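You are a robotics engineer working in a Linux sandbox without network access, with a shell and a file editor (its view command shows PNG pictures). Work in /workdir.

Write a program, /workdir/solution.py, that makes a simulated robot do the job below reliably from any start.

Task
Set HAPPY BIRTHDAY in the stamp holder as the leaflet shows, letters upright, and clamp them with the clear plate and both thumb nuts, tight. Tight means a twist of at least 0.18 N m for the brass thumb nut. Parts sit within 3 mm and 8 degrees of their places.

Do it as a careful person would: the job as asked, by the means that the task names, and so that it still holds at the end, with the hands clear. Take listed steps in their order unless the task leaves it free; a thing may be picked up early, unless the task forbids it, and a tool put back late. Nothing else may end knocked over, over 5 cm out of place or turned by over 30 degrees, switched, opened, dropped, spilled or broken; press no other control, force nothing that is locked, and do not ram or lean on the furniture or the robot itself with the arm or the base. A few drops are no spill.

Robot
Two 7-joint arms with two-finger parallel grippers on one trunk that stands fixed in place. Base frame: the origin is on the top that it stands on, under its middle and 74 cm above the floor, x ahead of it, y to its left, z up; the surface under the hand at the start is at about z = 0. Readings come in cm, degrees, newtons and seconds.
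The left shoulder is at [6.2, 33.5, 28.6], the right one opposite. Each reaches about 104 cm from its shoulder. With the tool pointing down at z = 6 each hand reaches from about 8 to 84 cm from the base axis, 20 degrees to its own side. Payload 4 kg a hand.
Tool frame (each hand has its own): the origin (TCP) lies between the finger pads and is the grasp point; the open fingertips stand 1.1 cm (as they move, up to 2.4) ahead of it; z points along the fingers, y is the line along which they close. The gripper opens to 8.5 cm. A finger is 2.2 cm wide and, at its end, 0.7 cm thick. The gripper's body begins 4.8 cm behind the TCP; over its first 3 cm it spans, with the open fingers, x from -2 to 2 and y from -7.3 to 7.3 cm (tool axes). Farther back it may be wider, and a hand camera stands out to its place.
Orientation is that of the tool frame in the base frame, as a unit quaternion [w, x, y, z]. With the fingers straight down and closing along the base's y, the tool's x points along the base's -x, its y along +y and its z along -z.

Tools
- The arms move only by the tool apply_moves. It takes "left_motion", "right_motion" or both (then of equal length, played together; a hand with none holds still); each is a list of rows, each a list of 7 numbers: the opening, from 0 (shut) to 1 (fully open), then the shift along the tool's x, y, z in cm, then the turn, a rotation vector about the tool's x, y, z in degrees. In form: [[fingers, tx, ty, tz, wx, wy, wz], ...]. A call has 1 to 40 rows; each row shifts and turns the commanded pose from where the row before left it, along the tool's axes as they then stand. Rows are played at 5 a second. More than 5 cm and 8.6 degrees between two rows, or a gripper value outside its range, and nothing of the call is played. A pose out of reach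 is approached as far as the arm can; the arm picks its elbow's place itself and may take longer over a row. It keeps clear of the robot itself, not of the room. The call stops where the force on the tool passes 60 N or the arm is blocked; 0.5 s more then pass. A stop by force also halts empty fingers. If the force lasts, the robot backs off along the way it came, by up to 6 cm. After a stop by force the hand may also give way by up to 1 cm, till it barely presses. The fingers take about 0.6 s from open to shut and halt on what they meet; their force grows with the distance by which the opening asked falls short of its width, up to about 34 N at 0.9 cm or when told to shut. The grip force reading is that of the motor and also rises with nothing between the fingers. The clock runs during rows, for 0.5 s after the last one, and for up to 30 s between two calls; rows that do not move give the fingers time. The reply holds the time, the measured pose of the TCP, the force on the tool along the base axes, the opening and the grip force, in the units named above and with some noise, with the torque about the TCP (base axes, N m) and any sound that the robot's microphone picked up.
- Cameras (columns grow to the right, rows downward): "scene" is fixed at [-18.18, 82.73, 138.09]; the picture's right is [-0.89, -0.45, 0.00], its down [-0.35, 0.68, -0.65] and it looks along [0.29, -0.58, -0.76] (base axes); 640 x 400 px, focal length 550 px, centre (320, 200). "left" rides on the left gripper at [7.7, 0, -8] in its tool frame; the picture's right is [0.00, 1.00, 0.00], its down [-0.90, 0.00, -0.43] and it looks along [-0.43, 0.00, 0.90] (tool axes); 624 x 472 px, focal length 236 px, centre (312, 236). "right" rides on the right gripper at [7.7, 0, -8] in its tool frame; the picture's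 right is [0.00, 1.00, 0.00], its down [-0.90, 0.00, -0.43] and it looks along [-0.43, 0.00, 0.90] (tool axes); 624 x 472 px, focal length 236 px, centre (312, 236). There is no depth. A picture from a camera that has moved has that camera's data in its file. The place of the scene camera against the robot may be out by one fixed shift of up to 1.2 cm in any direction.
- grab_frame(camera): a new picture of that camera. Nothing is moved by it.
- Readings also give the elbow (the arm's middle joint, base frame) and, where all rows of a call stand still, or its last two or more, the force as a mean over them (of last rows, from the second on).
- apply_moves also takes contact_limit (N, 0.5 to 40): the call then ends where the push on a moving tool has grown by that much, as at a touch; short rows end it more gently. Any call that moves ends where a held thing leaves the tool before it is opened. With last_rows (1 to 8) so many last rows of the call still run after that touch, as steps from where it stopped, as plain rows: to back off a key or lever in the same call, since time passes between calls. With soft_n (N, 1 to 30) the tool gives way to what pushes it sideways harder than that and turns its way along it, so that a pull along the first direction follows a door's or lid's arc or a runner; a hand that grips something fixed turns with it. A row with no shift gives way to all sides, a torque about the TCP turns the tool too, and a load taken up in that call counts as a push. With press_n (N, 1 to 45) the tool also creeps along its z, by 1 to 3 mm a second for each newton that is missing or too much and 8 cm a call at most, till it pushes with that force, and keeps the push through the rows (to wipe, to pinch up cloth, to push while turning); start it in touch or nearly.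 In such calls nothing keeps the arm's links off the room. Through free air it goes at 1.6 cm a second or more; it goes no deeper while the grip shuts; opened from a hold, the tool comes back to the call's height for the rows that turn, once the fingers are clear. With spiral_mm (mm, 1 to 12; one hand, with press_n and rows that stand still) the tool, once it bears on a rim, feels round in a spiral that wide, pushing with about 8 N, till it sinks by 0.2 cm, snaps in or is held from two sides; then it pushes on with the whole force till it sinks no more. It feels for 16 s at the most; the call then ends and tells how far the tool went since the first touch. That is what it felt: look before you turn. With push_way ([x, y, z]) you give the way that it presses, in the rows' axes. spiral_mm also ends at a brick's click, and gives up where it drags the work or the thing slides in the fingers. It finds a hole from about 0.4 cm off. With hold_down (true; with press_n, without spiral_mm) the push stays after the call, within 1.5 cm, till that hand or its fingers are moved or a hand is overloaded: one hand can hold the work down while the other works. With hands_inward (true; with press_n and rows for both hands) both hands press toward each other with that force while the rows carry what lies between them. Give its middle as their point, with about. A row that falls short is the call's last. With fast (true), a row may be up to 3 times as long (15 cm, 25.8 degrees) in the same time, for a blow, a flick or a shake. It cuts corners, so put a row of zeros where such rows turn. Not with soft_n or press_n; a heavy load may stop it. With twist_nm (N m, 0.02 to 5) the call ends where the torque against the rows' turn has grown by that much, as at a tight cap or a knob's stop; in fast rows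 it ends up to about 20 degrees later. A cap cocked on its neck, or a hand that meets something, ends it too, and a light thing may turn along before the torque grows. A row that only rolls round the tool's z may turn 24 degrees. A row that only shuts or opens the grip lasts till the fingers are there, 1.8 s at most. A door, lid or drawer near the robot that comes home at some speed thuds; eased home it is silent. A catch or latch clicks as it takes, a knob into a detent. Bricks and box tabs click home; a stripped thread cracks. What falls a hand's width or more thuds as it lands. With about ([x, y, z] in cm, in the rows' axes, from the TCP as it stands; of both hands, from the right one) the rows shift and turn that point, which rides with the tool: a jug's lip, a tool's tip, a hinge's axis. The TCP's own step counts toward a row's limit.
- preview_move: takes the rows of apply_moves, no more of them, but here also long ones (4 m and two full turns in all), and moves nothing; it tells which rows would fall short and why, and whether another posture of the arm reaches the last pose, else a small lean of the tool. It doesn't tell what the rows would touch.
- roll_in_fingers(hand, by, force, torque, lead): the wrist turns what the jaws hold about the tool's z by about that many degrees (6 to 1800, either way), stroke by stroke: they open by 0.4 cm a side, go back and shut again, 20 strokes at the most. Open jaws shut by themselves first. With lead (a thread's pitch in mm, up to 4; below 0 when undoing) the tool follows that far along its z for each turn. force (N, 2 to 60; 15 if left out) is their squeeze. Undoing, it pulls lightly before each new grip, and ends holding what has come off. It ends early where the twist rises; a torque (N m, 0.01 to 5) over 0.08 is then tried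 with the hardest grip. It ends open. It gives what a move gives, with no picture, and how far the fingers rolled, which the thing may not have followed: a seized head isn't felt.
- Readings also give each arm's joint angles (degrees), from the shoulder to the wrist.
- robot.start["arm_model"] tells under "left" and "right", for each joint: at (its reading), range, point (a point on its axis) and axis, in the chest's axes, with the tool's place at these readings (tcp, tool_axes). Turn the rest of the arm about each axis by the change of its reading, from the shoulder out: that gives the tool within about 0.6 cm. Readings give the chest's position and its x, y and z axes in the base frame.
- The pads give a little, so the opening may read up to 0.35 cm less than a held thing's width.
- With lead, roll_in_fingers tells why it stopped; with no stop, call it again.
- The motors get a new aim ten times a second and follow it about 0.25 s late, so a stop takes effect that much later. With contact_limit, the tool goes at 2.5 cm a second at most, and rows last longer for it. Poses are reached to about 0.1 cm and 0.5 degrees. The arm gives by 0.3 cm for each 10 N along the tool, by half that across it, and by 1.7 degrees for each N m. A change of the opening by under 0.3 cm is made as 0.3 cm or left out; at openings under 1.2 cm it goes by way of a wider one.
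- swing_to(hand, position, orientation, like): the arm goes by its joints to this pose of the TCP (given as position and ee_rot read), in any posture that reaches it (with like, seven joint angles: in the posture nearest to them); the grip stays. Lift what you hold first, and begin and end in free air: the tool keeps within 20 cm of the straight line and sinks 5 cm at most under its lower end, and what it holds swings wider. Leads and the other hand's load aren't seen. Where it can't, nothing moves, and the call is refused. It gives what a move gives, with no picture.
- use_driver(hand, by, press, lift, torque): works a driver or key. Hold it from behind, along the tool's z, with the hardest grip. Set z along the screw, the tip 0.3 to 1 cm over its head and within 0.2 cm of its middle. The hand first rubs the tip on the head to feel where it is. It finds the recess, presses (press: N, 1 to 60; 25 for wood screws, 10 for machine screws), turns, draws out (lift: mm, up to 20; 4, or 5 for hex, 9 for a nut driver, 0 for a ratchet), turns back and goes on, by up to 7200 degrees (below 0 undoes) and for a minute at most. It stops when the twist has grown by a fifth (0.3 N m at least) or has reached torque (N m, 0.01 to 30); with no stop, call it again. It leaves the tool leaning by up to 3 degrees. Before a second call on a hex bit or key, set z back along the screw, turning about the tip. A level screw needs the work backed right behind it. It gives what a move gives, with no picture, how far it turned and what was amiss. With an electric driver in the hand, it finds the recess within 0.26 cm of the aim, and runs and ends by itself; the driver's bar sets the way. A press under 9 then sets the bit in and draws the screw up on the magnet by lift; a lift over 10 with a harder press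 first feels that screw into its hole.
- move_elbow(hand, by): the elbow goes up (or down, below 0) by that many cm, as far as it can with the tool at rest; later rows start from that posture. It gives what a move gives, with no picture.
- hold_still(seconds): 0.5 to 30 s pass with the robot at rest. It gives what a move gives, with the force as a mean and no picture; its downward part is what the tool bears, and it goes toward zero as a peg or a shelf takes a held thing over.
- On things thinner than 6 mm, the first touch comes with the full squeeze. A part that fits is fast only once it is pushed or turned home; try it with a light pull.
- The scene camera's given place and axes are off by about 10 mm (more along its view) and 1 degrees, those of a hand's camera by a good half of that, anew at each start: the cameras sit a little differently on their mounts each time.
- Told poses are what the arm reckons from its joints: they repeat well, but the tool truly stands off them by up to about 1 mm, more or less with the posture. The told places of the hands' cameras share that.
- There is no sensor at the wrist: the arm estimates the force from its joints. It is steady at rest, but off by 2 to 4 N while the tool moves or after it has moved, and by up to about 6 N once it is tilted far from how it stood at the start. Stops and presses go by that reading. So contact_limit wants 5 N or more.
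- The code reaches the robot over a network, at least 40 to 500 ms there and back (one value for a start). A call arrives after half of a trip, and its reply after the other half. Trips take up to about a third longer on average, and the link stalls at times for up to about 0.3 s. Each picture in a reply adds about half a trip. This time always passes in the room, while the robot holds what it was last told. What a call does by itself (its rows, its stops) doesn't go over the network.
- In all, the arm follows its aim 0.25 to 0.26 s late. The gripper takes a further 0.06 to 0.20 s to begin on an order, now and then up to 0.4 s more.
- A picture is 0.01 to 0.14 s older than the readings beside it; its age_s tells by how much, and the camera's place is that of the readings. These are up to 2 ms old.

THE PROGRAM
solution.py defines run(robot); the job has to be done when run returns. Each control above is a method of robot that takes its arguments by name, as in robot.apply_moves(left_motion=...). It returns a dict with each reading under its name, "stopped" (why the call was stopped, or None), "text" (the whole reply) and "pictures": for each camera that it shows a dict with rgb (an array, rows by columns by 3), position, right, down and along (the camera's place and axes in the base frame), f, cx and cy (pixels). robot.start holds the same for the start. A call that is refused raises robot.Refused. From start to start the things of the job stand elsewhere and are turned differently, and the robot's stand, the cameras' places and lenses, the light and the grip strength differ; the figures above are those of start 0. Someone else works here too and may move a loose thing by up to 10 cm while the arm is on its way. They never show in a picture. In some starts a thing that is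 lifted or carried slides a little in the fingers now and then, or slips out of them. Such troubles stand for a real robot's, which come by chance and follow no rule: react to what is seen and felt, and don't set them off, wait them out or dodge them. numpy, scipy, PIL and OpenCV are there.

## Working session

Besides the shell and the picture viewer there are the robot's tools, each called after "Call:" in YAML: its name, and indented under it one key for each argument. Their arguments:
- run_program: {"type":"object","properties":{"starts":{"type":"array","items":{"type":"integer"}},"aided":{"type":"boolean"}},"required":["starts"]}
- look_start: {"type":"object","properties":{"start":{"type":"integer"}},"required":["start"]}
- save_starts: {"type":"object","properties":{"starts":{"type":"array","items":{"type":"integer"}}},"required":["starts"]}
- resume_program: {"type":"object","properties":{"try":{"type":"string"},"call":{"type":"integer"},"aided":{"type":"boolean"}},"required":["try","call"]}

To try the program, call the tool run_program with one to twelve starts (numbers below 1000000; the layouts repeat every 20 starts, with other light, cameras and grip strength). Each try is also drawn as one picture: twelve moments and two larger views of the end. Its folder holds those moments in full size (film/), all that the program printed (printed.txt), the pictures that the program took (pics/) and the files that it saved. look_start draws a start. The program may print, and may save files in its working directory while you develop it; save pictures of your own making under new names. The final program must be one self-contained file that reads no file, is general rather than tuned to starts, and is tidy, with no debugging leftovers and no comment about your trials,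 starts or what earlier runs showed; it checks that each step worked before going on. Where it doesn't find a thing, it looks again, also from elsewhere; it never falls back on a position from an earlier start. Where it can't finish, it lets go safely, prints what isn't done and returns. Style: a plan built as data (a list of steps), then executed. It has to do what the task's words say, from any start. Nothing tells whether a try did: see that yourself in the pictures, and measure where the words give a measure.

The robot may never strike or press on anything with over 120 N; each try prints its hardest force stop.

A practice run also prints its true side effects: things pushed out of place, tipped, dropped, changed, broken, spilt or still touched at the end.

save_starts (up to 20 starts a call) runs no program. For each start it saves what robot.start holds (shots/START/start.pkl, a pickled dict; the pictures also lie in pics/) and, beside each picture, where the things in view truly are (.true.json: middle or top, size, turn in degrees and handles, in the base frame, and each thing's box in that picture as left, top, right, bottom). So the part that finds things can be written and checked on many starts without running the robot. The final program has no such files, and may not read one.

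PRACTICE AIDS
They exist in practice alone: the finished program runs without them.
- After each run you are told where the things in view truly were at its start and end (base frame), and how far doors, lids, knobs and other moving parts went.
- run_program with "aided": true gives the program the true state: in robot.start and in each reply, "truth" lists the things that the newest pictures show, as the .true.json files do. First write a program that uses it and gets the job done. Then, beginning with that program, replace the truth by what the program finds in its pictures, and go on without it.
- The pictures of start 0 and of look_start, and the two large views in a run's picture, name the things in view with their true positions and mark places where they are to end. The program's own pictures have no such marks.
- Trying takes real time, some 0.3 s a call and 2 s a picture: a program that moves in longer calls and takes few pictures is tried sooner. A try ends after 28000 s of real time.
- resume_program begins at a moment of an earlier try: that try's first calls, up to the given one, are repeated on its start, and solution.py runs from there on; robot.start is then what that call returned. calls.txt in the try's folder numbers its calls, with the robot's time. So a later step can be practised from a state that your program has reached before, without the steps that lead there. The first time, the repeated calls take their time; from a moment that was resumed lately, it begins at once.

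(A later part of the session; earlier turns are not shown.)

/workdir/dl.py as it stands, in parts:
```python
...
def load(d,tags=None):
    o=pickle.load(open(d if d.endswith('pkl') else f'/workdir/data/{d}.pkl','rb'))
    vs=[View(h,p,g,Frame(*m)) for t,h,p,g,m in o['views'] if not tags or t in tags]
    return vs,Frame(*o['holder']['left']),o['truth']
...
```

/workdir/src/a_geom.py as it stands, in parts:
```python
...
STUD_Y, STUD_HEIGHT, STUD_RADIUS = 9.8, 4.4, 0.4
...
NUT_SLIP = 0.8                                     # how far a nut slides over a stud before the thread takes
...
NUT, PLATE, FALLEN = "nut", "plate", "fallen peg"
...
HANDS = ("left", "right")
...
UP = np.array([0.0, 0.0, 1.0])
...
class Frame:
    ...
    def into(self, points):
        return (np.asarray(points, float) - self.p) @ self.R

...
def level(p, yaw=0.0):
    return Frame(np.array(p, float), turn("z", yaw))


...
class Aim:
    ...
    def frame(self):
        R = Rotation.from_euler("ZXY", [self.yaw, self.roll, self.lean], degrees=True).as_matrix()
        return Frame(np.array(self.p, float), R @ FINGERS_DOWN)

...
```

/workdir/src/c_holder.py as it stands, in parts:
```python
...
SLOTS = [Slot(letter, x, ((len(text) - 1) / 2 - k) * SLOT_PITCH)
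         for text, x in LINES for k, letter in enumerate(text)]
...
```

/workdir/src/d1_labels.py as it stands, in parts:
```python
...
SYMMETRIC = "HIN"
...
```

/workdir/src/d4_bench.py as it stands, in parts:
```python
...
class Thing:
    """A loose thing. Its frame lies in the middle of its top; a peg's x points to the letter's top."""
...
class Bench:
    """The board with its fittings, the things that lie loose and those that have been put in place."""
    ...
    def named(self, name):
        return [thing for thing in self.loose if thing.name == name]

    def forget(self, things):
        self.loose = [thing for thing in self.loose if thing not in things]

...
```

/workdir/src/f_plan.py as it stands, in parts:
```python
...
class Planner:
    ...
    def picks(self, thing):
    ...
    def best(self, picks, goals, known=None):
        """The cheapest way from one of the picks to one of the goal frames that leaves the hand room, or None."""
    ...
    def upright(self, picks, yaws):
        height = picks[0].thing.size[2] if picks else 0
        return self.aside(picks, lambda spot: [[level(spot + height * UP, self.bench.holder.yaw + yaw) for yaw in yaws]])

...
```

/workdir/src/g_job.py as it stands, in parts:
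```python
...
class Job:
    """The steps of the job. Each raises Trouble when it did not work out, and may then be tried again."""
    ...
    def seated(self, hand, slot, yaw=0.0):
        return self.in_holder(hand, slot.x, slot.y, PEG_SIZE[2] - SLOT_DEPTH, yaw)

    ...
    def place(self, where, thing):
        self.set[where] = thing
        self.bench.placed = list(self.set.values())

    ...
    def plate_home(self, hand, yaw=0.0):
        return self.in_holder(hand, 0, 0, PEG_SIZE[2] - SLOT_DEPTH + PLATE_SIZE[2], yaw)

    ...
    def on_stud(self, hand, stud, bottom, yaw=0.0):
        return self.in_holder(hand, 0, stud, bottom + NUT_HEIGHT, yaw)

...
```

```bash
cd /workdir && cat src/g_job.py; cat dl.py mkdata.py t_bench.py dev_collect.py
```

```text
# ---------------------------------------------------------------- the job

class Job:
    """The steps of the job. Each raises Trouble when it did not work out, and may then be tried again."""

    def __init__(self, robot):
        self.arms = Arms(robot)
        self.bench = self.planner = None
        self.holder = {}           # the holder as each arm reckons it
        self.load = None           # the way of the thing that is in a hand
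        self.parked = set()
        self.set = {}              # slot or stud -> the thing that is in place there

    # ---- moving about

    def travel(self, hand, goal, gap=None, without=None):
        self.park(HANDS[hand == "left"])
        self.parked.discard(hand)
        pace = {} if self.load else dict(stride=8.0, swing=15.0, fast=True)
        self.arms.go(hand, *self.planner.route(hand, self.arms.aim[hand], goal, without), goal, gap=gap, **pace)

    def rest_pose(self, hand):
        return Aim(self.bench.holder.out([13, SIDE[hand] * 40, 24]), -SIDE[hand] * 60)

    def park(self, hand):
        if hand not in self.parked:
            path = self.planner.route(hand, self.arms.aim[hand], self.rest_pose(hand))
            self.arms.go(hand, *path, stride=8.0, swing=15.0, fast=True)
            self.arms.straighten(hand)
            self.parked.add(hand)

    def look(self, hand):
        view = self.arms.look(hand)
        return view, self.bench.notice(view)

    def look_from(self, hand, aim):
        """A picture from a pose, or None if the arm can't go there."""
        if self.planner.effort(hand, aim) == np.inf or room(aim, FULL_GAP, self.bench.obstacles()) < 0.5:
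            return None
        if not self.arms.can_follow(hand, self.planner.route(hand, self.arms.aim[hand], aim)):
            return None
        self.travel(hand, aim, gap=FULL_GAP)
        return self.look(hand)[0]

    # ---- finding things

    def find_holder(self):
        arms, pace = self.arms, dict(stride=8.0, swing=15.0, fast=True)
        arms.go("right", Aim(np.array([38.0, -32.0, 28.0]), 60.0), **pace)
        arms.straighten("right")
        for place, yaw in (((35, 2, 26), -150), ((35, 12, 28), -90), ((30, -4, 30), -130)):
            aim = Aim(np.array(place, float), yaw)
            arms.go("left", aim, aim, **pace)
            holder, score = spot_holder(arms.look("left"), (28, 0, HOLDER_TOP), (14, 20), np.arange(-40, 41, 4.0))
            if score > 0.5:
                self.bench = Bench(holder)
                self.planner = Planner(arms, self.bench)
                return
        raise Trouble("the holder is not in sight")

    def calibrate(self, hand):
        """Look at the holder from all round, to learn how the camera truly sits on the hand."""
        arms, holder, side = self.arms, self.bench.holder, SIDE[hand]
        outward, views = azimuth(holder.p - arms.shoulder[hand]), []
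        for twist, lean, height, back in ((-80, 0, 12, 3), (-30, 18, 14, -2), (30, -22, 11, 3), (90, 0, 11, 3),
                                          (-40, 0, 9.5, 0)):
            aims = [Aim(holder.p + height * UP - back * turn("z", outward + side * twist)[:, 0],
                        outward + side * twist, tilt) for tilt in (lean, -lean, 0)]
            aim = next((aim for aim in aims if arms.strain(hand, aim) < 0.6), None)
            if aim is not None and arms.can_follow(hand, [aim]):
                self.travel(hand, aim, gap=FULL_GAP)
                views.append(arms.look(hand))
        arms.mount[hand], self.holder[hand] = calibrate(views, holder)
        self.bench.holder = self.holder[hand]

    def survey(self, hand, x=12.0, ys=(4, 13, 22, 31, 40), twist=-90.0):
        """Look over one half of the board."""
        views = []
        for y in ys:
            p = self.bench.holder.out([x, SIDE[hand] * y, 13.0])
            outward = azimuth(p - self.arms.shoulder[hand])
            view = self.look_from(hand, Aim(p, outward + np.clip(SIDE[hand] * twist - outward, -95, 95)))
            if view is not None:
                views.append(view)
                if not self.bench.named(PLATE) and PLATE not in self.set:
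                    self.bench.notice_plate(view)
        self.bench.notice_fallen(views)

    def find(self, name):
        """The loose things of a name. If none is known, look again from elsewhere, and stand up fallen pegs."""
        rounds = [(12.0, (2, 12, 22, 32, 41), -90.0), (18.0, (44, 33, 22, 11, 0), 90.0), (2.0, (0, 11, 22, 33, 44), 0.0)]
        searches = [(hand, *stops) for stops in rounds for hand in sorted(HANDS, key=lambda h: h in self.parked)]
        for _ in range(len(searches) + 8):
            if self.bench.named(name):
                return self.bench.named(name)
            if name in LETTERS and self.bench.named(FALLEN):
                self.stand_up(self.bench.named(FALLEN)[0])
            elif searches:
                self.survey(*searches.pop(0))
        raise Trouble(f"no {name} is in sight")

    def inspect(self, place):
        """Look at a place from near and from several sides. Gives the fallen peg that lies there, or None."""
        hand = min(HANDS, key=lambda hand: np.linalg.norm(place - self.arms.shoulder[hand]))
        outward, views = azimuth(place - self.arms.shoulder[hand]), []
        for twist in (-85, 10, 105):
            yaw = outward + SIDE[hand] * twist
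            ahead, left = turn("z", yaw)[:, :2].T
            shifts = [(0, 0), (-4, 0), (0, 5), (0, -5), (-4, 5), (-4, -5), (-8, 0), (-12, 0), (0, 9), (0, -9)]
            for forth, aside in shifts:
                view = self.look_from(hand, Aim((place + forth * ahead + aside * left) * (1, 1, 0) + 11 * UP, yaw))
                if view is not None:
                    views.append(view)
                    break
        self.bench.forget([peg for peg in self.bench.named(FALLEN) if np.linalg.norm(middle_of(peg.frame) - place) < 3])
        self.bench.notice_fallen(views)
        near = [peg for peg in self.bench.named(FALLEN) if np.linalg.norm(middle_of(peg.frame) - place) < 3]
        return near[0] if near else None

    # ---- carrying

    def hover(self, aim):
        return aim.raised(3.4 + 0.07 * max(aim.lean, 0))

    def take(self, way):
        """Go to a thing, make sure that it is still there, grip it and lift it."""
        if way is None:
            raise Trouble("no grasp leaves the hand enough room")
        arms, hand, thing, planner = self.arms, way.hand, way.thing, self.planner
        self.park(HANDS[hand == "left"])
        there = planner.route(hand, arms.aim[hand], self.hover(way.pick), thing)
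        onward = planner.route(hand, way.pick, way.place, thing)
        planner.shunned += [(hand, way.pick), (hand, way.place)]
        if not arms.can_follow(hand, [*there, way.pick, *onward]):
            raise Trouble("the arm can't follow the planned path")
        self.travel(hand, self.hover(way.pick), gap=way.gap, without=thing)
        if not self.still_there(thing, *self.look(hand)):
            self.bench.forget([thing])
            raise Trouble(f"the {thing.name} is no longer where it was seen")
        aim = Aim.of(thing.frame @ way.held.inverse(), way.pick.yaw)
        if aim.differs(way.pick, 0.7, 8) or room(aim, way.gap, self.bench.obstacles(thing)) < 0:
            raise Trouble(f"the {thing.name} or its neighbours have been moved")
        if not arms.move(hand, aim.at_height(arms.aim[hand].p[2]), aim, stride=1.0, contact_limit=9):
            raise Trouble(f"the fingers met something on the way down to the {thing.name}")
        offset = arms.tool(hand).into(aim.p) * (1, 0, 1)
        self.bench.forget([thing])
        self.set = {place: other for place, other in self.set.items() if other is not thing}
        if abs(arms.grip(hand, 0.0) - way.width) > 0.3:
            arms.grip(hand, way.gap)
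            raise Trouble(f"the fingers did not close on the {thing.name}")
        self.load = replace(way, held=way.held.shifted(offset))
        arms.go(hand, aim.raised(2.0), stride=1.0, contact_limit=20)
        del planner.shunned[-2:]

    def still_there(self, thing, view, shown):
        if thing.name == FALLEN:
            share, area = Shadow(view, self.bench, middle_of(thing.frame)).agreement(thing.frame)
            return share > 0.4 or area < 1.0
        if thing.name == PLATE:
            frame, share = fit_plate(view, thing.frame, (0.3, 0.3, 0.001, 0.001, 0.001, 2), (6, 4, 2, 1.5),
                                     self.bench.standing(thing))
            thing.frame = frame
            return share > 0.6
        return thing in shown

    def bring(self, goal, height):
        """Carry the load to some height over its goal, and see there how it sits in the fingers."""
        way = self.load
        self.travel(way.hand, self.aim_at(goal).raised(height))
        view = self.arms.look(way.hand)
        if abs(self.arms.gap(way.hand) - way.width) > 0.3:
            raise Trouble(f"the {way.thing.name} has slipped out of the fingers")
        self.load = replace(way, held=refit_held(view, way))
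        return view

    def aim_at(self, goal):
        return Aim.of(goal @ self.load.held.inverse(), self.load.place.yaw)

    def lower(self, aim, slowly):
        """Go down to a pose, slowly over the last stretch, until the load bears. Gives the height that is left."""
        hand = self.load.hand
        path = [aim.at_height(self.arms.aim[hand].p[2]), *(aim.raised(h) for h in np.arange(slowly, -0.3, -0.25))]
        self.arms.move(hand, *path, stride=0.8, contact_limit=7)
        return self.arms.tool(hand).p[2] - aim.p[2]

    def seat(self, aim, depth):
        """Lower the load into or onto its place, feeling for the way if it catches. Tells whether it is home."""
        hand = self.load.hand
        for yaw in (0.0, 0.7, -0.7):
            if self.lower(replace(aim, yaw=aim.yaw + yaw), depth + 0.25) > 0.4:
                self.arms.feel(hand)
            if self.arms.tool(hand).p[2] - aim.p[2] < 0.4:
                return True
            self.arms.go(hand, self.arms.aim[hand].at_height(aim.p[2] + depth + 1.2), stride=1.0)
        return False

    def release(self):
        """Open the fingers and draw them up."""
        way, self.load = self.load, None
        self.arms.grip(way.hand, way.gap)
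        aim = self.arms.aim[way.hand]
        self.arms.go(way.hand, aim.raised(1.0), aim.raised(2.0), self.hover(aim), stride=2.0)

    def put_down(self):
        """Put the load down at its goal on the open board, and look how it stands."""
        way = self.load
        self.bring(way.goal, 3.0)
        if self.lower(self.aim_at(way.goal), 0.75) > 1.0:
            raise Trouble(f"the {way.thing.name} met something on its way down")
        self.release()
        if way.goal.tilt > 45 or way.thing.name == PLATE:
            self.bench.loose.append(Thing(way.thing.name, way.goal))
        elif not any(np.linalg.norm(t.frame.p - way.goal.p) < 1.5 for t in self.look(way.hand)[1] if t):
            self.inspect(middle_of(way.goal))

    def set_aside(self, thing):
        """Move a peg to a free spot and turn it so that it can be taken by its front and back."""
        self.take(self.planner.upright(self.planner.picks(thing), (0, 25, -25, 50, -50)))
        self.put_down()

    def stand_up(self, peg):
        """One move toward standing a fallen peg up: if it leans or is hemmed in, it is first laid down in the open."""
        peg = self.inspect(middle_of(peg.frame))
        if peg is not None:
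            picks = self.planner.picks(peg)
            way = self.planner.upright(picks, range(0, 360, 30)) if abs(peg.frame.tilt - 90) < 0.1 else None
            self.take(way or self.planner.laid_down(picks))
            self.put_down()

    def recover(self):
        """After trouble: put down what is still held, and get the hand clear."""
        way = self.load
        if way is not None and abs(self.arms.gap(way.hand) - way.width) < 0.3:
            picks = [replace(way, pick=self.arms.aim[way.hand].at_height(TRAVEL_HEIGHT))]
            way.thing.frame = picks[0].pick.frame @ way.held
            back = replace(way, goal=way.pick.frame @ way.held, place=way.pick)
            standing = way.thing.name not in (PLATE, FALLEN)
            self.load = (self.planner.upright(picks, range(0, 360, 30)) if standing else None) or back
            self.put_down()
        self.load = None

    # ---- the letters

    def in_holder(self, hand, x, y, z, yaw=0.0):
        return self.holder[hand] @ level([x, y, z], yaw)

    def follow_holder(self, view):
        """Measure the holder anew, since it has a little play and the arm's errors vary with its posture."""
        load = Thing(self.load.thing.name, view.tool @ self.load.held).boxes if self.load else []
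        things = [box for thing in self.bench.placed + self.bench.loose for box in thing.boxes]
        holder = refit_holder(view, self.holder[view.hand], things + load)
        if holder is not None:
            self.bench.holder = self.holder[view.hand] = holder

    def seated(self, hand, slot, yaw=0.0):
        return self.in_holder(hand, slot.x, slot.y, PEG_SIZE[2] - SLOT_DEPTH, yaw)

    def way_to_slot(self, slot):
        for _ in range(3):
            pegs = self.find(slot.letter)
            goals = [self.seated("left", slot, yaw) for yaw in ((0, 180) if slot.letter in SYMMETRIC else (0,))]
            ways = [way for way in (self.planner.best(self.planner.picks(peg), goals) for peg in pegs) if way]
            if ways and min(way.cost for way in ways) < 2.0:
                return min(ways, key=lambda way: way.cost)
            self.set_aside(pegs[0])
        raise Trouble(f"no grasp brings the {slot.letter} into its slot")

    def set_letter(self, slot):
        if slot not in self.set:
            way = self.way_to_slot(slot)
            self.take(way)
            yaw = 180.0 * (abs(wrap(way.goal.yaw - self.bench.holder.yaw)) > 90)
            self.follow_holder(self.bring(self.seated(way.hand, slot, yaw), 4.6))
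            goal = self.seated(way.hand, slot, yaw)
            if not self.seat(self.aim_at(goal), SLOT_DEPTH - RUBBER_SIZE[2]):
                raise Trouble(f"the {slot.letter} does not go into its slot")
            self.place(slot, Thing(slot.letter, goal))
            self.release()
            if self.letter_fault(self.arms.look(way.hand), slot) is None:
                return
        self.mend_letter(slot)

    def place(self, where, thing):
        self.set[where] = thing
        self.bench.placed = list(self.set.values())

    def letter_fault(self, view, slot):
        """What is wrong in a slot, going by a picture: None, "missing", "wrong" or "proud"."""
        self.follow_holder(view)
        home = self.seated(view.hand, slot)
        readings = [read_label(view, home.shifted(height * UP)) for height in (0, 0.5, 1.0)]
        letter, frame, misfit = min(readings, key=lambda reading: reading[2])
        turned = abs(wrap(frame.yaw - home.yaw))
        if misfit > 0.45:
            return "missing"
        if letter != slot.letter or (min(turned, 180 - turned) if letter in SYMMETRIC else turned) > 8:
            return "wrong"
        return "proud" if np.linalg.norm(view.hit(view.project(frame.p), home.p[2]) - home.p) > 0.17 else None

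    def mend_letter(self, slot):
        """Look into a slot from near. A peg that stands proud is pressed home, a wrong one is taken out."""
        hand = HANDS[int(slot.y < 0)]
        home = self.seated(hand, slot)
        over = Aim(home.p + 5.0 * UP, self.bench.holder.yaw - 90 * SIDE[hand])
        self.travel(hand, over, gap=FULL_GAP / 2)
        fault = self.letter_fault(self.arms.look(hand), slot)
        if fault == "proud":
            self.arms.grip(hand, 0.0)
            self.arms.move(hand, over.at_height(home.p[2] + fingertip(0.0) - 0.2), stride=0.25, contact_limit=10)
            self.arms.go(hand, over, stride=2.0)
            self.arms.grip(hand, FULL_GAP / 2)
            fault = self.letter_fault(self.arms.look(hand), slot)
        if fault is not None:
            del self.set[slot]
            self.bench.placed = list(self.set.values())
            for peg in self.look(hand)[1]:
                if peg and np.linalg.norm(peg.frame.p - home.p) < 1.0:
                    self.set_aside(peg)
            raise Trouble(f"the peg in the slot for {slot.letter} was {fault}")

    # ---- the plate and the nuts

    def plate_home(self, hand, yaw=0.0):
        return self.in_holder(hand, 0, 0, PEG_SIZE[2] - SLOT_DEPTH + PLATE_SIZE[2], yaw)

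    def lay_plate(self):
        plate = self.find(PLATE)[0]
        way = self.planner.best(self.planner.picks(plate), [self.plate_home("left", yaw) for yaw in (0, 180)])
        self.take(way)
        yaw = 180.0 * (abs(wrap(way.goal.yaw - self.bench.holder.yaw)) > 90)
        self.bring(plate.frame, 3.0)
        held = self.load.held
        self.follow_holder(self.bring(self.plate_home(way.hand, yaw), 3.2))
        goal = self.plate_home(way.hand, yaw)
        if not self.seat(self.aim_at(goal), STUD_HEIGHT - PEG_SIZE[2] + SLOT_DEPTH):
            raise Trouble("the plate does not go over the studs")
        self.place(PLATE, Thing(PLATE, goal))
        self.release()

    def on_stud(self, hand, stud, bottom, yaw=0.0):
        return self.in_holder(hand, 0, stud, bottom + NUT_HEIGHT, yaw)

    def start_nut(self, stud):
        """Put a nut over a stud, down to where the thread takes."""
        bottom = STUD_HEIGHT - NUT_SLIP
        goals = [self.on_stud("left", stud, bottom, yaw) for yaw in range(0, 360, 30)]
        ways = [self.planner.best(self.planner.picks(nut), goals) for nut in self.find(NUT)]
        way = min((way for way in ways if way), key=lambda way: way.cost, default=None)
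        self.take(way)
        yaw = way.goal.yaw - self.bench.holder.yaw
        self.follow_holder(self.bring(self.on_stud(way.hand, stud, bottom, yaw), 2.5))
        goal = self.on_stud(way.hand, stud, bottom, yaw)
        if not self.seat(self.aim_at(goal), NUT_SLIP):
            raise Trouble("the nut does not go over the stud")
        self.place(stud, Thing(NUT, goal))
        self.release()

    def measure_nut(self, hand, stud):
        """Go over a stud and see how high its nut's top is."""
        nut = self.set[stud]
        over = Aim(nut.frame.p * (1, 1, 0) + 13.5 * UP, azimuth(nut.frame.p - self.arms.shoulder[hand]))
        self.travel(hand, over, gap=2 * NUT_RADIUS + 1.4)
        view = self.arms.look(hand)
        self.follow_holder(view)
        fits = [fit_nut(view, self.on_stud(hand, stud, bottom), (0.05, 0.05, 0.5))
                for bottom in np.arange(STUD_HEIGHT - 1.5, STUD_HEIGHT + 0.1, 0.3)]
        frame, share = max(fits, key=lambda fit: fit[1])
        if share < 0.55:
            del self.set[stud]
            self.bench.placed = list(self.set.values())
            raise Trouble("there is no nut on the stud")
        nut.frame = frame
        return replace(over, p=frame.p + (fingertip(2 * NUT_RADIUS) - 1.25) * UP)

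    def turn_nut(self, stud, torque):
        """Turn a nut until it takes the torque, and see that it then sits on the plate."""
        if stud not in self.set:
            self.start_nut(stud)
        hand = HANDS[int(stud < 0)]
        for _ in range(5):
            self.arms.go(hand, self.measure_nut(hand, stud), stride=0.8, contact_limit=9)
            reached = self.arms.screw(hand, torque)
            self.arms.go(hand, self.arms.aim[hand].raised(3.0), stride=1.5)
            if reached:
                self.measure_nut(hand, stud)
                if self.set[stud].frame.p[2] - NUT_HEIGHT - self.plate_home(hand).p[2] < 0.3:
                    return
        raise Trouble("the nut does not come down on the plate")

    def withdraw(self):
        for hand in HANDS:
            self.park(hand)


# ---------------------------------------------------------------- the plan

@dataclass(frozen=True)
class Step:
    title: str
    action: object
    arguments: tuple = ()
    tries: int = 6


PLAN = [
    Step("find the holder", Job.find_holder, tries=2),
    *[step for hand in HANDS for step in (
        Step(f"set the {hand} camera right", Job.calibrate, (hand,), tries=3),
        Step(f"look over the {hand} half of the board", Job.survey, (hand,), tries=3))],
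    *[Step(f"set letter {k + 1}, {slot.letter}", Job.set_letter, (slot,)) for k, slot in enumerate(SLOTS)],
    Step("lay the plate over the studs", Job.lay_plate),
    *[Step(f"{title} the {side} nut", Job.turn_nut, (stud, torque))
      for title, torque in (("run down", SNUG), ("tighten", TIGHT))
      for side, stud in (("left", STUD_Y), ("right", -STUD_Y))],
    Step("take the hands clear", Job.withdraw, tries=2)]


def attempt(robot, title, action, *arguments):
    try:
        action(*arguments)
    except (Trouble, robot.Refused) as trouble:
        print(f"{title}: {trouble}")
        return False
    return True


def run(robot):
    job = Job(robot)
    for number, step in enumerate(PLAN):
        for _ in range(step.tries):
            if attempt(robot, step.title, step.action, job, *step.arguments):
                break
            any(attempt(robot, "getting clear", job.recover) for _ in range(3))
        else:
            if job.bench is not None:
                attempt(robot, "taking the hands clear", job.withdraw)
            print("Not done:", "; ".join(later.title for later in PLAN[number:]))
            return
    print("HAPPY BIRTHDAY is set and clamped.")
import pickle,glob,sys,os,time
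from PIL import Image
exec(''.join(open(f).read() for f in sorted(glob.glob('/workdir/src/*.py'))))
def load(d,tags=None):
    o=pickle.load(open(d if d.endswith('pkl') else f'/workdir/data/{d}.pkl','rb'))
    vs=[View(h,p,g,Frame(*m)) for t,h,p,g,m in o['views'] if not tags or t in tags]
    return vs,Frame(*o['holder']['left']),o['truth']
ALL=sorted(os.path.basename(f)[:-4] for f in glob.glob('/workdir/data/*.pkl'))
def save(ims,cols,f='/workdir/pics/tmp.png'):
    ims=[np.clip(i if i.ndim==3 else np.dstack([i]*3),0,255).astype(np.uint8) for i in ims]
    h=max(i.shape[0] for i in ims);w=max(i.shape[1] for i in ims)
    W=np.zeros((h*((len(ims)+cols-1)//cols),w*cols,3),np.uint8)
    for k,i in enumerate(ims): W[(k//cols)*h:(k//cols)*h+i.shape[0],(k%cols)*w:(k%cols)*w+i.shape[1]]=i
    Image.fromarray(W).save(f)
import pickle,glob,sys,os
exec(''.join(open(f'src/{n}.py').read() for n in ('a_geom','b_view','c_holder')))
os.makedirs('data',exist_ok=True)
for d in sys.argv[1:]:
    V=pickle.load(open(f'runs/{d}/views.pkl','rb'))
    truth={}
    for t,h,p,g,tr in V:
        for x in tr or []: truth[(x['name'],tuple(x['centre']))]=x
    first=View('left',V[0][2],V[0][3]); holder,_=spot_holder(first,(28,0,HOLDER_TOP),(14,20),np.arange(-40,41,4.))
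    out=dict(truth=list(truth.values()),views=[],holder={})
    for h in HANDS:
        vs=[View(h,p,g) for t,hh,p,g,_ in V if hh==h and t=='cal']
        try: m,hf,share=calibrate(vs,holder)
        except Trouble as e: print(d,h,e); continue
        print(d,h,hf.p.round(2),round(share,2)); out['holder'][h]=(hf.p,hf.R)
        out['views']+=[(t,h,p,g,(m.p,m.R)) for t,hh,p,g,_ in V if hh==h]
    pickle.dump(out,open(f'data/{d}.pkl','wb'))
from dl import *
ims=[]
for d in sys.argv[1:] or ALL:
    vs,holder,truth=load(d,('survey',)); B=Bench(holder); t0=time.time()
    for v in vs:
        B.notice(v)
        if not B.named(PLATE): B.notice_plate(v)
    t1=time.time(); c=spot_fallen(vs,B); B.notice_fallen(vs)
    print(d,len(vs),'%.1f %.1f'%(t1-t0,time.time()-t1),''.join(sorted(t.name for t in B.loose if len(t.name)==1)),len(B.named(NUT)),len(B.named(PLATE)),'cands',[holder.into(p).round().tolist() for p in c])
    for t in B.loose:
        if t.name==FALLEN:
            m=middle_of(t.frame); T=min(truth,key=lambda x:np.linalg.norm(x['centre']-m))
            print('   fallen',m.round(2),'az %.0f tilt %.0f roll %.0f'%(azimuth(t.frame.R[:,2]),t.frame.tilt,np.degrees(np.arcsin(t.frame.R[2,1]))),'|',T['name'],T['centre'],T['yaw'],T['tilt'])
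            for v in sorted([v for v in vs if v.sees(m[None])[0]],key=lambda v:np.linalg.norm(v.eye.p-m))[:4]:
                u=v.project(m); im=cv2.resize(cv2.getRectSubPix(v.rgb,(70,70),tuple(map(float,u))),None,fx=2.5,fy=2.5,interpolation=cv2.INTER_CUBIC)
                for b,col in zip(peg_parts(t.frame),((0,255,0),(0,0,255))):
                    cv2.polylines(im,[cv2.convexHull(((v.project(b.corners())-u+35)*2.5).astype(np.int32))],True,col,1)
                ims.append(im)
        elif len(t.name)==1 and t.name not in 'EKN':
            T=min(truth,key=lambda x:np.linalg.norm(x['centre']+2*UP-t.frame.p)); e=t.frame.p-T['centre']-2*UP
            if np.abs(e).max()>0.27 or T['name'].split()[1].upper()!=t.name: print('   bad',t.name,t.frame.p.round(2),T['name'],e.round(2))
save(ims,8)
import time,pickle
def run(robot):
    A=Arms(robot); V=[]; LOG=open('log.txt','w'); print({h:round(A.aim[h].yaw) for h in HANDS})
    def look(h,tag):
        r=robot.grab_frame(camera=h); p=r['pictures'][h]
        V.append((tag,h,p,A.gap(h),r.get('truth'))); return View(h,p,A.gap(h),A.mount[h])
    def go(h,*path,**k):
        t=A.reply['t']; ok=A.move(h,*path,**k); e=A.here(h); g=path[-1]
        print(h,np.round(g.p,1),round(g.yaw),ok,'err',(e.p-g.p).round(2),np.round([e.yaw-g.yaw,e.lean-g.lean,e.roll-g.roll],1),'dt %.1f'%(A.reply['t']-t),'strain %.2f'%A.strain(h,g),np.round(A.reply[h+'_joint angles']).astype(int),'sw %.0f'%A.swivel(h),np.round(A.reply[h+'_elbow']),file=LOG)
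    F=dict(stride=8,swing=15,fast=True,rest=1)
    go('right',Aim(np.array([38,-32,28.]),A.aim['right'].yaw/3),**F); A.lift_elbow('right')
    go('left',Aim(np.array([35,2,26.]),-150),**F)
    v=look('left','first'); t=time.time()
    holder,sc=spot_holder(v,(28,0,HOLDER_TOP),(14,20),np.arange(-40,41,4.)); print('first',holder.p,holder.yaw,sc,time.time()-t)
    for h in HANDS:
        s=SIDE[h]; o=A.outward(h,holder.p); vs=[]
        for yaw,lean,z in [(-80,0,15),(-30,-22,14),(30,18,17),(80,0,14)][::-1]:
            a=Aim(holder.p*[1,1,0]+[0,0,z],o+yaw,lean)
            a=a.shifted(a.frame.R[:,0]*[1,1,0]*(-3 if lean<=0 else 2))
            go(h,a,**F); vs.append(look(h,'cal'))
        a=Aim(holder.out([1,-s*2,9.5]),-90*s); go(h,a,**F); vs.append(look(h,'cal'))
        t=time.time()
        try:
            A.mount[h],hh,share=calibrate(vs,holder); m=CAMERA_MOUNT.inverse()@A.mount[h]
            print('CAL',h,m.p.round(2),Rotation.from_matrix(m.R).as_rotvec(degrees=True).round(2),hh.p.round(3),round(hh.yaw,2),round(share,2),'%.1fs'%(time.time()-t)); holder=hh
        except Trouble as e: print('CAL',h,e)
        for y in (4,13,22,31,40):
            go(h,Aim(holder.out([12,s*y,13.5]),-90*s),**F); look(h,'survey')
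        A.lift_elbow(h)
        go(h,Aim(holder.out([13,s*40,24]),-90*s),**F)
    LOG.close(); pickle.dump(V,open('views.pkl','wb'))
```

View /workdir/start0/pics/000_scene.png

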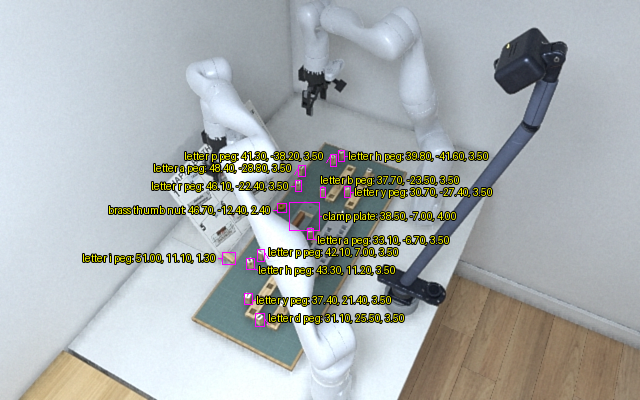

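```bash
cd /workdir && nproc && free -g && ls runs runs/010* shots | head -80 && python3 -c "
import pickle
s=pickle.load(open('shots/0/start.pkl','rb'))
print(s.keys())
print(s['arm_model']['left'])
"; ls runs/010_start0 -la; cat shots/0/pics/*scene*.true.json | head -c 1500
```

```text
2
               total        used        free      shared  buff/cache   available
Mem:               3           0           3           0           0           3
Swap:              0           0           0
runs:
002_start1
003_start0
004_start0
005_start0
006_start0
007_start0
009_start1
009_start13
009_start17
009_start6
010_start0
010_start11
010_start15
010_start5
010_start6
010_start9

runs/010_start0:
calls.txt
film
film.png
log.txt
pics
printed.txt
solution.py
views.pkl

runs/010_start11:
calls.txt
film
film.png
log.txt
pics
printed.txt
solution.py
views.pkl

runs/010_start15:
calls.txt
film
film.png
log.txt
pics
printed.txt
solution.py
views.pkl

runs/010_start5:
calls.txt
film
film.png
log.txt
pics
printed.txt
solution.py
views.pkl

runs/010_start6:
calls.txt
film
film.png
log.txt
pics
printed.txt
solution.py
views.pkl

runs/010_start9:
calls.txt
film
film.png
log.txt
pics
printed.txt
solution.py
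views.pkl

shots:
0
dict_keys(['stopped', 'text', 't', 'left_position', 'left_ee_rot', 'left_ft_force', 'left_moment', 'left_finger_gap', 'left_gripper_force', 'left_joint angles', 'left_elbow', 'right_position', 'right_ee_rot', 'right_ft_force', 'right_moment', 'right_finger_gap', 'right_gripper_force', 'right_joint angles', 'right_elbow', 'chest position', 'chest axes', 'pictures', 'arm_model'])
{'at': [27.18, 40.05, -14.64, 52.47, 9.32, 88.43, 141.24], 'range': [[-175.0, 175.0], [-126.0, 126.0], [-175.0, 175.0], [2.0, 145.0], [-175.0, 175.0], [-117.0, 117.0], [-175.0, 175.0]], 'point': [[6.0, 33.0, -12.83], [6.25, 33.48, 0.0], [18.58, 27.86, 16.11], [30.23, 21.19, 32.32], [46.09, 7.66, 31.85], [54.34, 1.02, 31.56], [54.32, 0.99, 14.82]], 'axis': [[0.0, 0.0, -1.0], [0.4567, 0.8896, 0.0], [0.5724, -0.2939, 0.7655], [0.614, 0.7724, -0.1626], [0.7797, -0.6256, -0.0273], [0.6258, 0.78, -0.0007], [-0.0004, -0.0006, -1.0]], 'slides': [False, False, False, False, False, False, False], 'tcp': [54.31, 0.98, 0.61], 'tool_axes': [[-1.0, -0.0003, 0.0004], [-0.0003, 1.0, -0.0006], [-0.0004, -0.0006, -1.0]]}
total 19392
drwxr-xr-x  4 agent agent     4096 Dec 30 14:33 .
drwxr-xr-x 18 agent agent     4096 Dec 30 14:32 ..
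-rw-r--r--  1 agent agent      953 Jan  1  1970 calls.txt
drwxr-xr-x  2 agent agent     4096 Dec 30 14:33 film
-rw-r--r--  1 agent agent  1179778 Jan  1  1970 film.png
-rw-r--r--  1 agent agent     3385 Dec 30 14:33 log.txt
drwxr-xr-x  2 agent agent     4096 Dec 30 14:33 pics
-rw-r--r--  1 agent agent      291 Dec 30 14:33 printed.txt
-rw-r--r--  1 agent agent    29016 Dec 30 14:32 solution.py
-rw-r--r--  1 agent agent 18611833 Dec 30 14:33 views.pkl
{"time_s": 0.0, "things": [{"name": "letter h peg", "centre": [43.3, 11.2, 3.5], "size": [1.5, 1.5, 4.0], "yaw": 52.0, "tilt": 0, "foot_top_z": [1.5, 5.5], "box": [246, 258, 254, 269]}, {"name": "letter a peg", "centre": [48.4, -28.8, 3.5], "size": [1.5, 1.5, 4.0], "yaw": 177.0, "tilt": 0, "foot_top_z": [1.5, 5.5], "box": [298, 165, 305, 176]}, {"name": "letter p peg", "centre": [42.1, 7.0, 3.5], "size": [1.5, 1.5, 4.0], "yaw": -93.0, "tilt": 0, "foot_top_z": [1.5, 5.5], "box": [257, 249, 264, 261]}, {"name": "letter p peg", "centre": [41.3, -38.2, 3.5], "size": [1.5, 1.5, 4.0], "yaw": 57.0, "tilt": 0, "foot_top_z": [1.5, 5.5], "box": [330, 154, 336, 166]}, {"name": "letter y peg", "centre": [37.4, 21.4, 3.5], "size": [1.5, 1.5, 4.0], "yaw": -169.0, "tilt": 0, "foot_top_z": [1.5, 5.5], "box": [244, 293, 252, 304]}, {"name": "letter b peg", "centre": [37.7, -23.5, 3.5], "size": [1.5, 1.5, 4.0], "yaw": -60.0, "tilt": 0, "foot_top_z": [1.5, 5.5], "box": [320, 187, 325, 197]}, {"name": "letter i peg", "centre": [51.0, 11.1, 1.3], "size": [1.5, 1.5, 4.0], "yaw": -1.0, "tilt": 65, "foot_top_z": [-0.2, 2.8], "box": [222, 252, 235, 264]}, {"name": "letter r peg", "centre": [46.1, -22.4, 3.5], "size": [1.5, 1.5, 4.0], "yaw": 33.0, "tilt": 0, "foot_top_z": [1.5, 5.5], "box": [295, 180, 301, 191]}, {"name": "letter t peg", "centre": [37.7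, 7.1, 3.5], "size": [1.5, 1.5, 4.0], "yaw": -100.0, "tilt": 0, "foot_top_z": [1.5, 5.5]}, {"name": "letter h peg", "centre": [39.8, -41.6, 3.5], "size
```

```bash
cd /workdir && cat > t_plan.py <<'EOF'
from dl import *
import json
class FakeRobot:
    class Refused(Exception): pass
    def __init__(s,n): s.start=pickle.load(open(f'shots/{n}/start.pkl','rb'))
def truth_of(n):
    T={}
    for m in [d for d in os.listdir('shots') if int(d)%20==n%20]:
      for f in glob.glob(f'shots/{m}/pics/*.true.json'):
        for t in json.load(open(f))['things']: T[(t['name'],tuple(np.round(t['centre'][:2],0)))]=t
      break
    return list(T.values())
def bench_of(n,verbose=False):
    T=truth_of(n)
    if verbose:
        for t in T: print(t)
    h=[t for t in T if 'holder' in t['name']]
    return T
if __name__=='__main__':
    for t in truth_of(0): print({k:v for k,v in t.items() if k!='box'})
    for n in range(20):
        T=truth_of(n); print(n,len(T),''.join(sorted(t['name'].split()[1] for t in T if 'peg' in t['name'])),[t['name'] for t in T if 'peg' not in t['name']])
EOF
python3 t_plan.py; cat runs/010_start0/printed.txt; cat runs/010_start0/calls.txt | head -8
```

```text
{'name': 'letter h peg', 'centre': [43.3, 11.2, 3.5], 'size': [1.5, 1.5, 4.0], 'yaw': 52.0, 'tilt': 0, 'foot_top_z': [1.5, 5.5]}
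{'name': 'letter a peg', 'centre': [48.4, -28.8, 3.5], 'size': [1.5, 1.5, 4.0], 'yaw': 177.0, 'tilt': 0, 'foot_top_z': [1.5, 5.5]}
{'name': 'letter p peg', 'centre': [42.1, 7.0, 3.5], 'size': [1.5, 1.5, 4.0], 'yaw': -93.0, 'tilt': 0, 'foot_top_z': [1.5, 5.5]}
{'name': 'letter p peg', 'centre': [41.3, -38.2, 3.5], 'size': [1.5, 1.5, 4.0], 'yaw': 57.0, 'tilt': 0, 'foot_top_z': [1.5, 5.5]}
{'name': 'letter y peg', 'centre': [37.4, 21.4, 3.5], 'size': [1.5, 1.5, 4.0], 'yaw': -169.0, 'tilt': 0, 'foot_top_z': [1.5, 5.5]}
{'name': 'letter b peg', 'centre': [37.7, -23.5, 3.5], 'size': [1.5, 1.5, 4.0], 'yaw': -60.0, 'tilt': 0, 'foot_top_z': [1.5, 5.5]}
{'name': 'letter i peg', 'centre': [51.0, 11.1, 1.3], 'size': [1.5, 1.5, 4.0], 'yaw': -1.0, 'tilt': 65, 'foot_top_z': [-0.2, 2.8]}
{'name': 'letter r peg', 'centre': [46.1, -22.4, 3.5], 'size': [1.5, 1.5, 4.0], 'yaw': 33.0, 'tilt': 0, 'foot_top_z': [1.5, 5.5]}
{'name': 'letter t peg', 'centre': [37.7, 7.1, 3.5], 'size': [1.5, 1.5, 4.0], 'yaw': -100.0, 'tilt': 0, 'foot_top_z': [1.5, 5.5]}
{'name': 'letter h peg', 'centre': [39.8, -41.6, 3.5], 'size': [1.5, 1.5, 4.0], 'yaw': 153.0, 'tilt': 0, 'foot_top_z': [1.5, 5.5]}
{'name': 'letter d peg', 'centre': [31.1, 25.5, 3.5], 'size': [1.5, 1.5, 4.0], 'yaw': 164.0, 'tilt': 0, 'foot_top_z': [1.5, 5.5]}
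{'name': 'letter a peg', 'centre': [33.1, -6.7, 3.5], 'size': [1.5, 1.5, 4.0], 'yaw': -52.0, 'tilt': 0, 'foot_top_z': [1.5, 5.5]}
{'name': 'letter y peg', 'centre': [30.7, -27.4, 3.5], 'size': [1.5, 1.5, 4.0], 'yaw': -50.0, 'tilt': 0, 'foot_top_z': [1.5, 5.5]}
{'name': 'clamp plate', 'centre': [38.5, -7.0, 4.0], 'size': [22.4, 5.8, 3.3], 'yaw': -90.0, 'tilt': 0, 'foot_top_z': [2.3, 5.6]}
{'name': 'brass thumb nut', 'centre': [46.8, -5.3, 2.4], 'size': [2.8, 2.8, 1.7], 'yaw': -175.0, 'tilt': 0, 'foot_top_z': [1.5, 3.2]}
{'name': 'brass thumb nut', 'centre': [46.7, -12.4, 2.4], 'size': [2.8, 2.8, 1.7], 'yaw': -154.0, 'tilt': 0, 'foot_top_z': [1.5, 3.2]}
0 16 aabdhhipprtyy ['clamp plate', 'brass thumb nut', 'brass thumb nut']
1 16 aabdhhipprtyy ['clamp plate', 'brass thumb nut', 'brass thumb nut']
2 16 aabdhhipprtyy ['clamp plate', 'brass thumb nut', 'brass thumb nut']
3 16 aabdhhipprtyy ['clamp plate', 'brass thumb nut', 'brass thumb nut']
4 16 aabdhhipprtyy ['clamp plate', 'brass thumb nut', 'brass thumb nut']
5 16 aabdhhipprtyy ['clamp plate', 'brass thumb nut', 'brass thumb nut']
6 16 aabdhhipprtyy ['clamp plate', 'brass thumb nut', 'brass thumb nut']
7 16 aabdhhipprtyy ['clamp plate', 'brass thumb nut', 'brass thumb nut']
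8 16 abdhhipprtyy ['clamp plate', 'brass thumb nut', 'brass thumb nut', 'letter stamp leaflet']
9 16 aabdhhipprtyy ['clamp plate', 'brass thumb nut', 'brass thumb nut']
10 16 aabdhhipprtyy ['clamp plate', 'brass thumb nut', 'brass thumb nut']
11 16 aabdhhipprtyy ['clamp plate', 'brass thumb nut', 'brass thumb nut']
12 16 aabdhhipprtyy ['clamp plate', 'brass thumb nut', 'brass thumb nut']
13 16 aabdhhipprtyy ['clamp plate', 'brass thumb nut', 'brass thumb nut']
14 16 aabdhhipprtyy ['clamp plate', 'brass thumb nut', 'brass thumb nut']
15 16 aabhhipprtyy ['clamp plate', 'brass thumb nut', 'brass thumb nut', 'letter stamp leaflet']
16 16 aabdhhipprtyy ['clamp plate', 'brass thumb nut', 'brass thumb nut']
17 16 aabdhhipprtyy ['clamp plate', 'brass thumb nut', 'brass thumb nut']
18 16 aabdhhipprtyy ['clamp plate', 'brass thumb nut', 'brass thumb nut']
19 16 aabdhhipprtyy ['clamp plate', 'brass thumb nut', 'brass thumb nut']
{'left': -180, 'right': -180}
first [27.16666667 -7.5         3.2       ] 0.0 0.734377920627594 0.2285768985748291
CAL left [ 0.11  0.12 -0.27] [-0.24  0.9   0.9 ] [26.93  -7.     3.184] -0.08 0.95 0.7s
CAL right [ 0.56 -0.41  0.36] [-0.1  -0.44 -0.57] [27.066 -6.961  3.223] 0.37 0.93 0.7s
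1 2.6 s apply_moves
2 4.2 s apply_moves
3 4.3 s grab_frame
4 8.0 s apply_moves
5 8.1 s grab_frame
6 9.8 s apply_moves
7 9.9 s grab_frame
8 12.2 s apply_moves
```

```bash
cd /workdir && cat > t_plan.py <<'EOF'
from dl import *
import json
class FakeRobot:
    class Refused(Exception): pass
    def __init__(s,n): s.start=pickle.load(open(f'shots/{n}/start.pkl','rb'))
def truth_of(n):
    T={}
    for f in glob.glob(f'shots/{n}/pics/*.true.json'):
        for t in json.load(open(f))['things']: T[(t['name'],tuple(np.round(t['centre'][:2],0)))]=t
    return list(T.values())
def job_of(n):
    T=truth_of(n); J=Job(FakeRobot(n))
    pl=[t for t in T if 'plate' in t['name']][0]
    H=level([pl['centre'][0]-11.5,pl['centre'][1],3.2],0)
    J.bench=B=Bench(H); J.planner=Planner(J.arms,B); J.holder={h:H for h in HANDS}
    for t in T:
        c=np.array(t['centre'])
        if 'peg' in t['name']:
            if t['tilt']<5: B.loose.append(Thing(t['name'].split()[1].upper(),level(c+2*UP,t['yaw']+90)))
            else: print('   fallen',t['name'],H.into(c).round(1),t['yaw'],t['tilt'])
        elif 'nut' in t['name']: B.loose.append(Thing(NUT,level([*c[:2],3.2])))
        elif 'plate' in t['name']: B.loose.append(Thing(PLATE,level([*c[:2],2.75],t['yaw']+90)))
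    return J
def show(w):
    return '%s c%.2f pick y%.0f l%.0f place y%.0f l%.0f g%.1f'%(w.hand[0],w.cost,w.pick.yaw,w.pick.lean,w.place.yaw,w.place.lean,w.gap)
if __name__=='__main__':
    for n in map(int,sys.argv[1:]) if sys.argv[1:] else range(20):
        J=job_of(n); B=J.bench; P=J.planner; print(n,B.holder.p); t0=time.time(); line=[]
        for slot in SLOTS:
            pegs=B.named(slot.letter)
            goals=[J.seated('left',slot,y) for y in ((0,180) if slot.letter in SYMMETRIC else (0,))]
            ways=[w for w in (P.best(P.picks(p),goals) for p in pegs) if w]
            if ways:
                w=min(ways,key=lambda w:w.cost); B.forget([w.thing]); line.append('%s:%s%.1f'%(slot.letter,w.hand[0],w.cost))
                if len(sys.argv)>1: print('  ',slot.letter,B.holder.into(w.thing.frame.p).round(1),round(w.thing.frame.yaw),show(w))
            elif pegs:
                w=P.upright(P.picks(pegs[0]),(0,25,-25,50,-50)); B.forget([pegs[0]]); line.append('%s:ASIDE%s'%(slot.letter,'%.1f'%w.cost if w else 'NONE'))
                print('  ',slot.letter,B.holder.into(pegs[0].frame.p).round(1),round(pegs[0].frame.yaw),w and show(w), w and B.holder.into(w.goal.p).round(1))
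            else: line.append(slot.letter+':-')
            J.place(slot,Thing(slot.letter,goals[0]))
        w=P.best(P.picks(B.named(PLATE)[0]),[J.plate_home('left',y) for y in (0,180)]); line.append('plate:'+(show(w) if w else 'NONE'))
        B.forget(B.named(PLATE)); J.place(PLATE,Thing(PLATE,J.plate_home('left')))
        for stud in (STUD_Y,-STUD_Y):
            goals=[J.on_stud('left',stud,STUD_HEIGHT-NUT_SLIP,y) for y in range(0,360,30)]
            ways=[w for w in (P.best(P.picks(p),goals) for p in B.named(NUT)) if w]
            w=min(ways,key=lambda w:w.cost,default=None); line.append('nut:'+('%s%.1f'%(w.hand[0],w.cost) if w else 'NONE'))
            if w: B.forget([w.thing])
        print('  ',' '.join(line),'%.1fs'%(time.time()-t0))
EOF
timeout 550 python3 t_plan.py 0
```

```text
   fallen letter i peg [24.  18.1 -1.9] -1.0 65
0 [27.  -7.   3.2]
   H [16.3 18.2  2.3] 142 l c0.02 pick y-38 l0 place y-0 l0 g2.6
   A [6.1 0.3 2.3] 38 l c0.02 pick y-52 l0 place y-90 l0 g2.6
   P [15.1 14.   2.3] -3 l c0.00 pick y-93 l0 place y-90 l0 g2.6
   P [ 14.3 -31.2   2.3] 147 r c0.45 pick y-123 l20 place y90 l20 g2.6
   Y [10.4 28.4  2.3] -79 l c0.76 pick y11 l10 place y90 l10 g2.6
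   B [ 10.7 -16.5   2.3] 30 l c0.21 pick y-60 l0 place y-90 l0 g2.6
   R [ 19.1 -15.4   2.3] 123 l c0.77 pick y33 l0 place y-90 l0 g2.6
   T [10.7 14.1  2.3] -10 l c0.01 pick y-100 l0 place y-90 l0 g2.6
   H [ 12.8 -34.6   2.3] -117 r c0.14 pick y-27 l10 place y90 l10 g2.6
   D [ 4.1 32.5  2.3] -106 l c0.82 pick y-16 l10 place y90 l10 g2.6
   A [ 21.4 -21.8   2.3] -93 r c0.02 pick y-93 l0 place y-50 l0 g2.6 [ 19.  -22.    2.3]
   Y [  3.7 -20.4   2.3] 40 r c1.22 pick y-50 l0 place y-90 l0 g2.6
   H:l0.0 A:l0.0 P:l0.0 P:r0.5 Y:l0.8 B:l0.2 I:- R:l0.8 T:l0.0 H:r0.1 D:l0.8 A:ASIDE0.0 Y:r1.2 plate:l c0.00 pick y-90 l0 place y-90 l0 g3.4 nut:l0.0 nut:l0.2 2.8s
```

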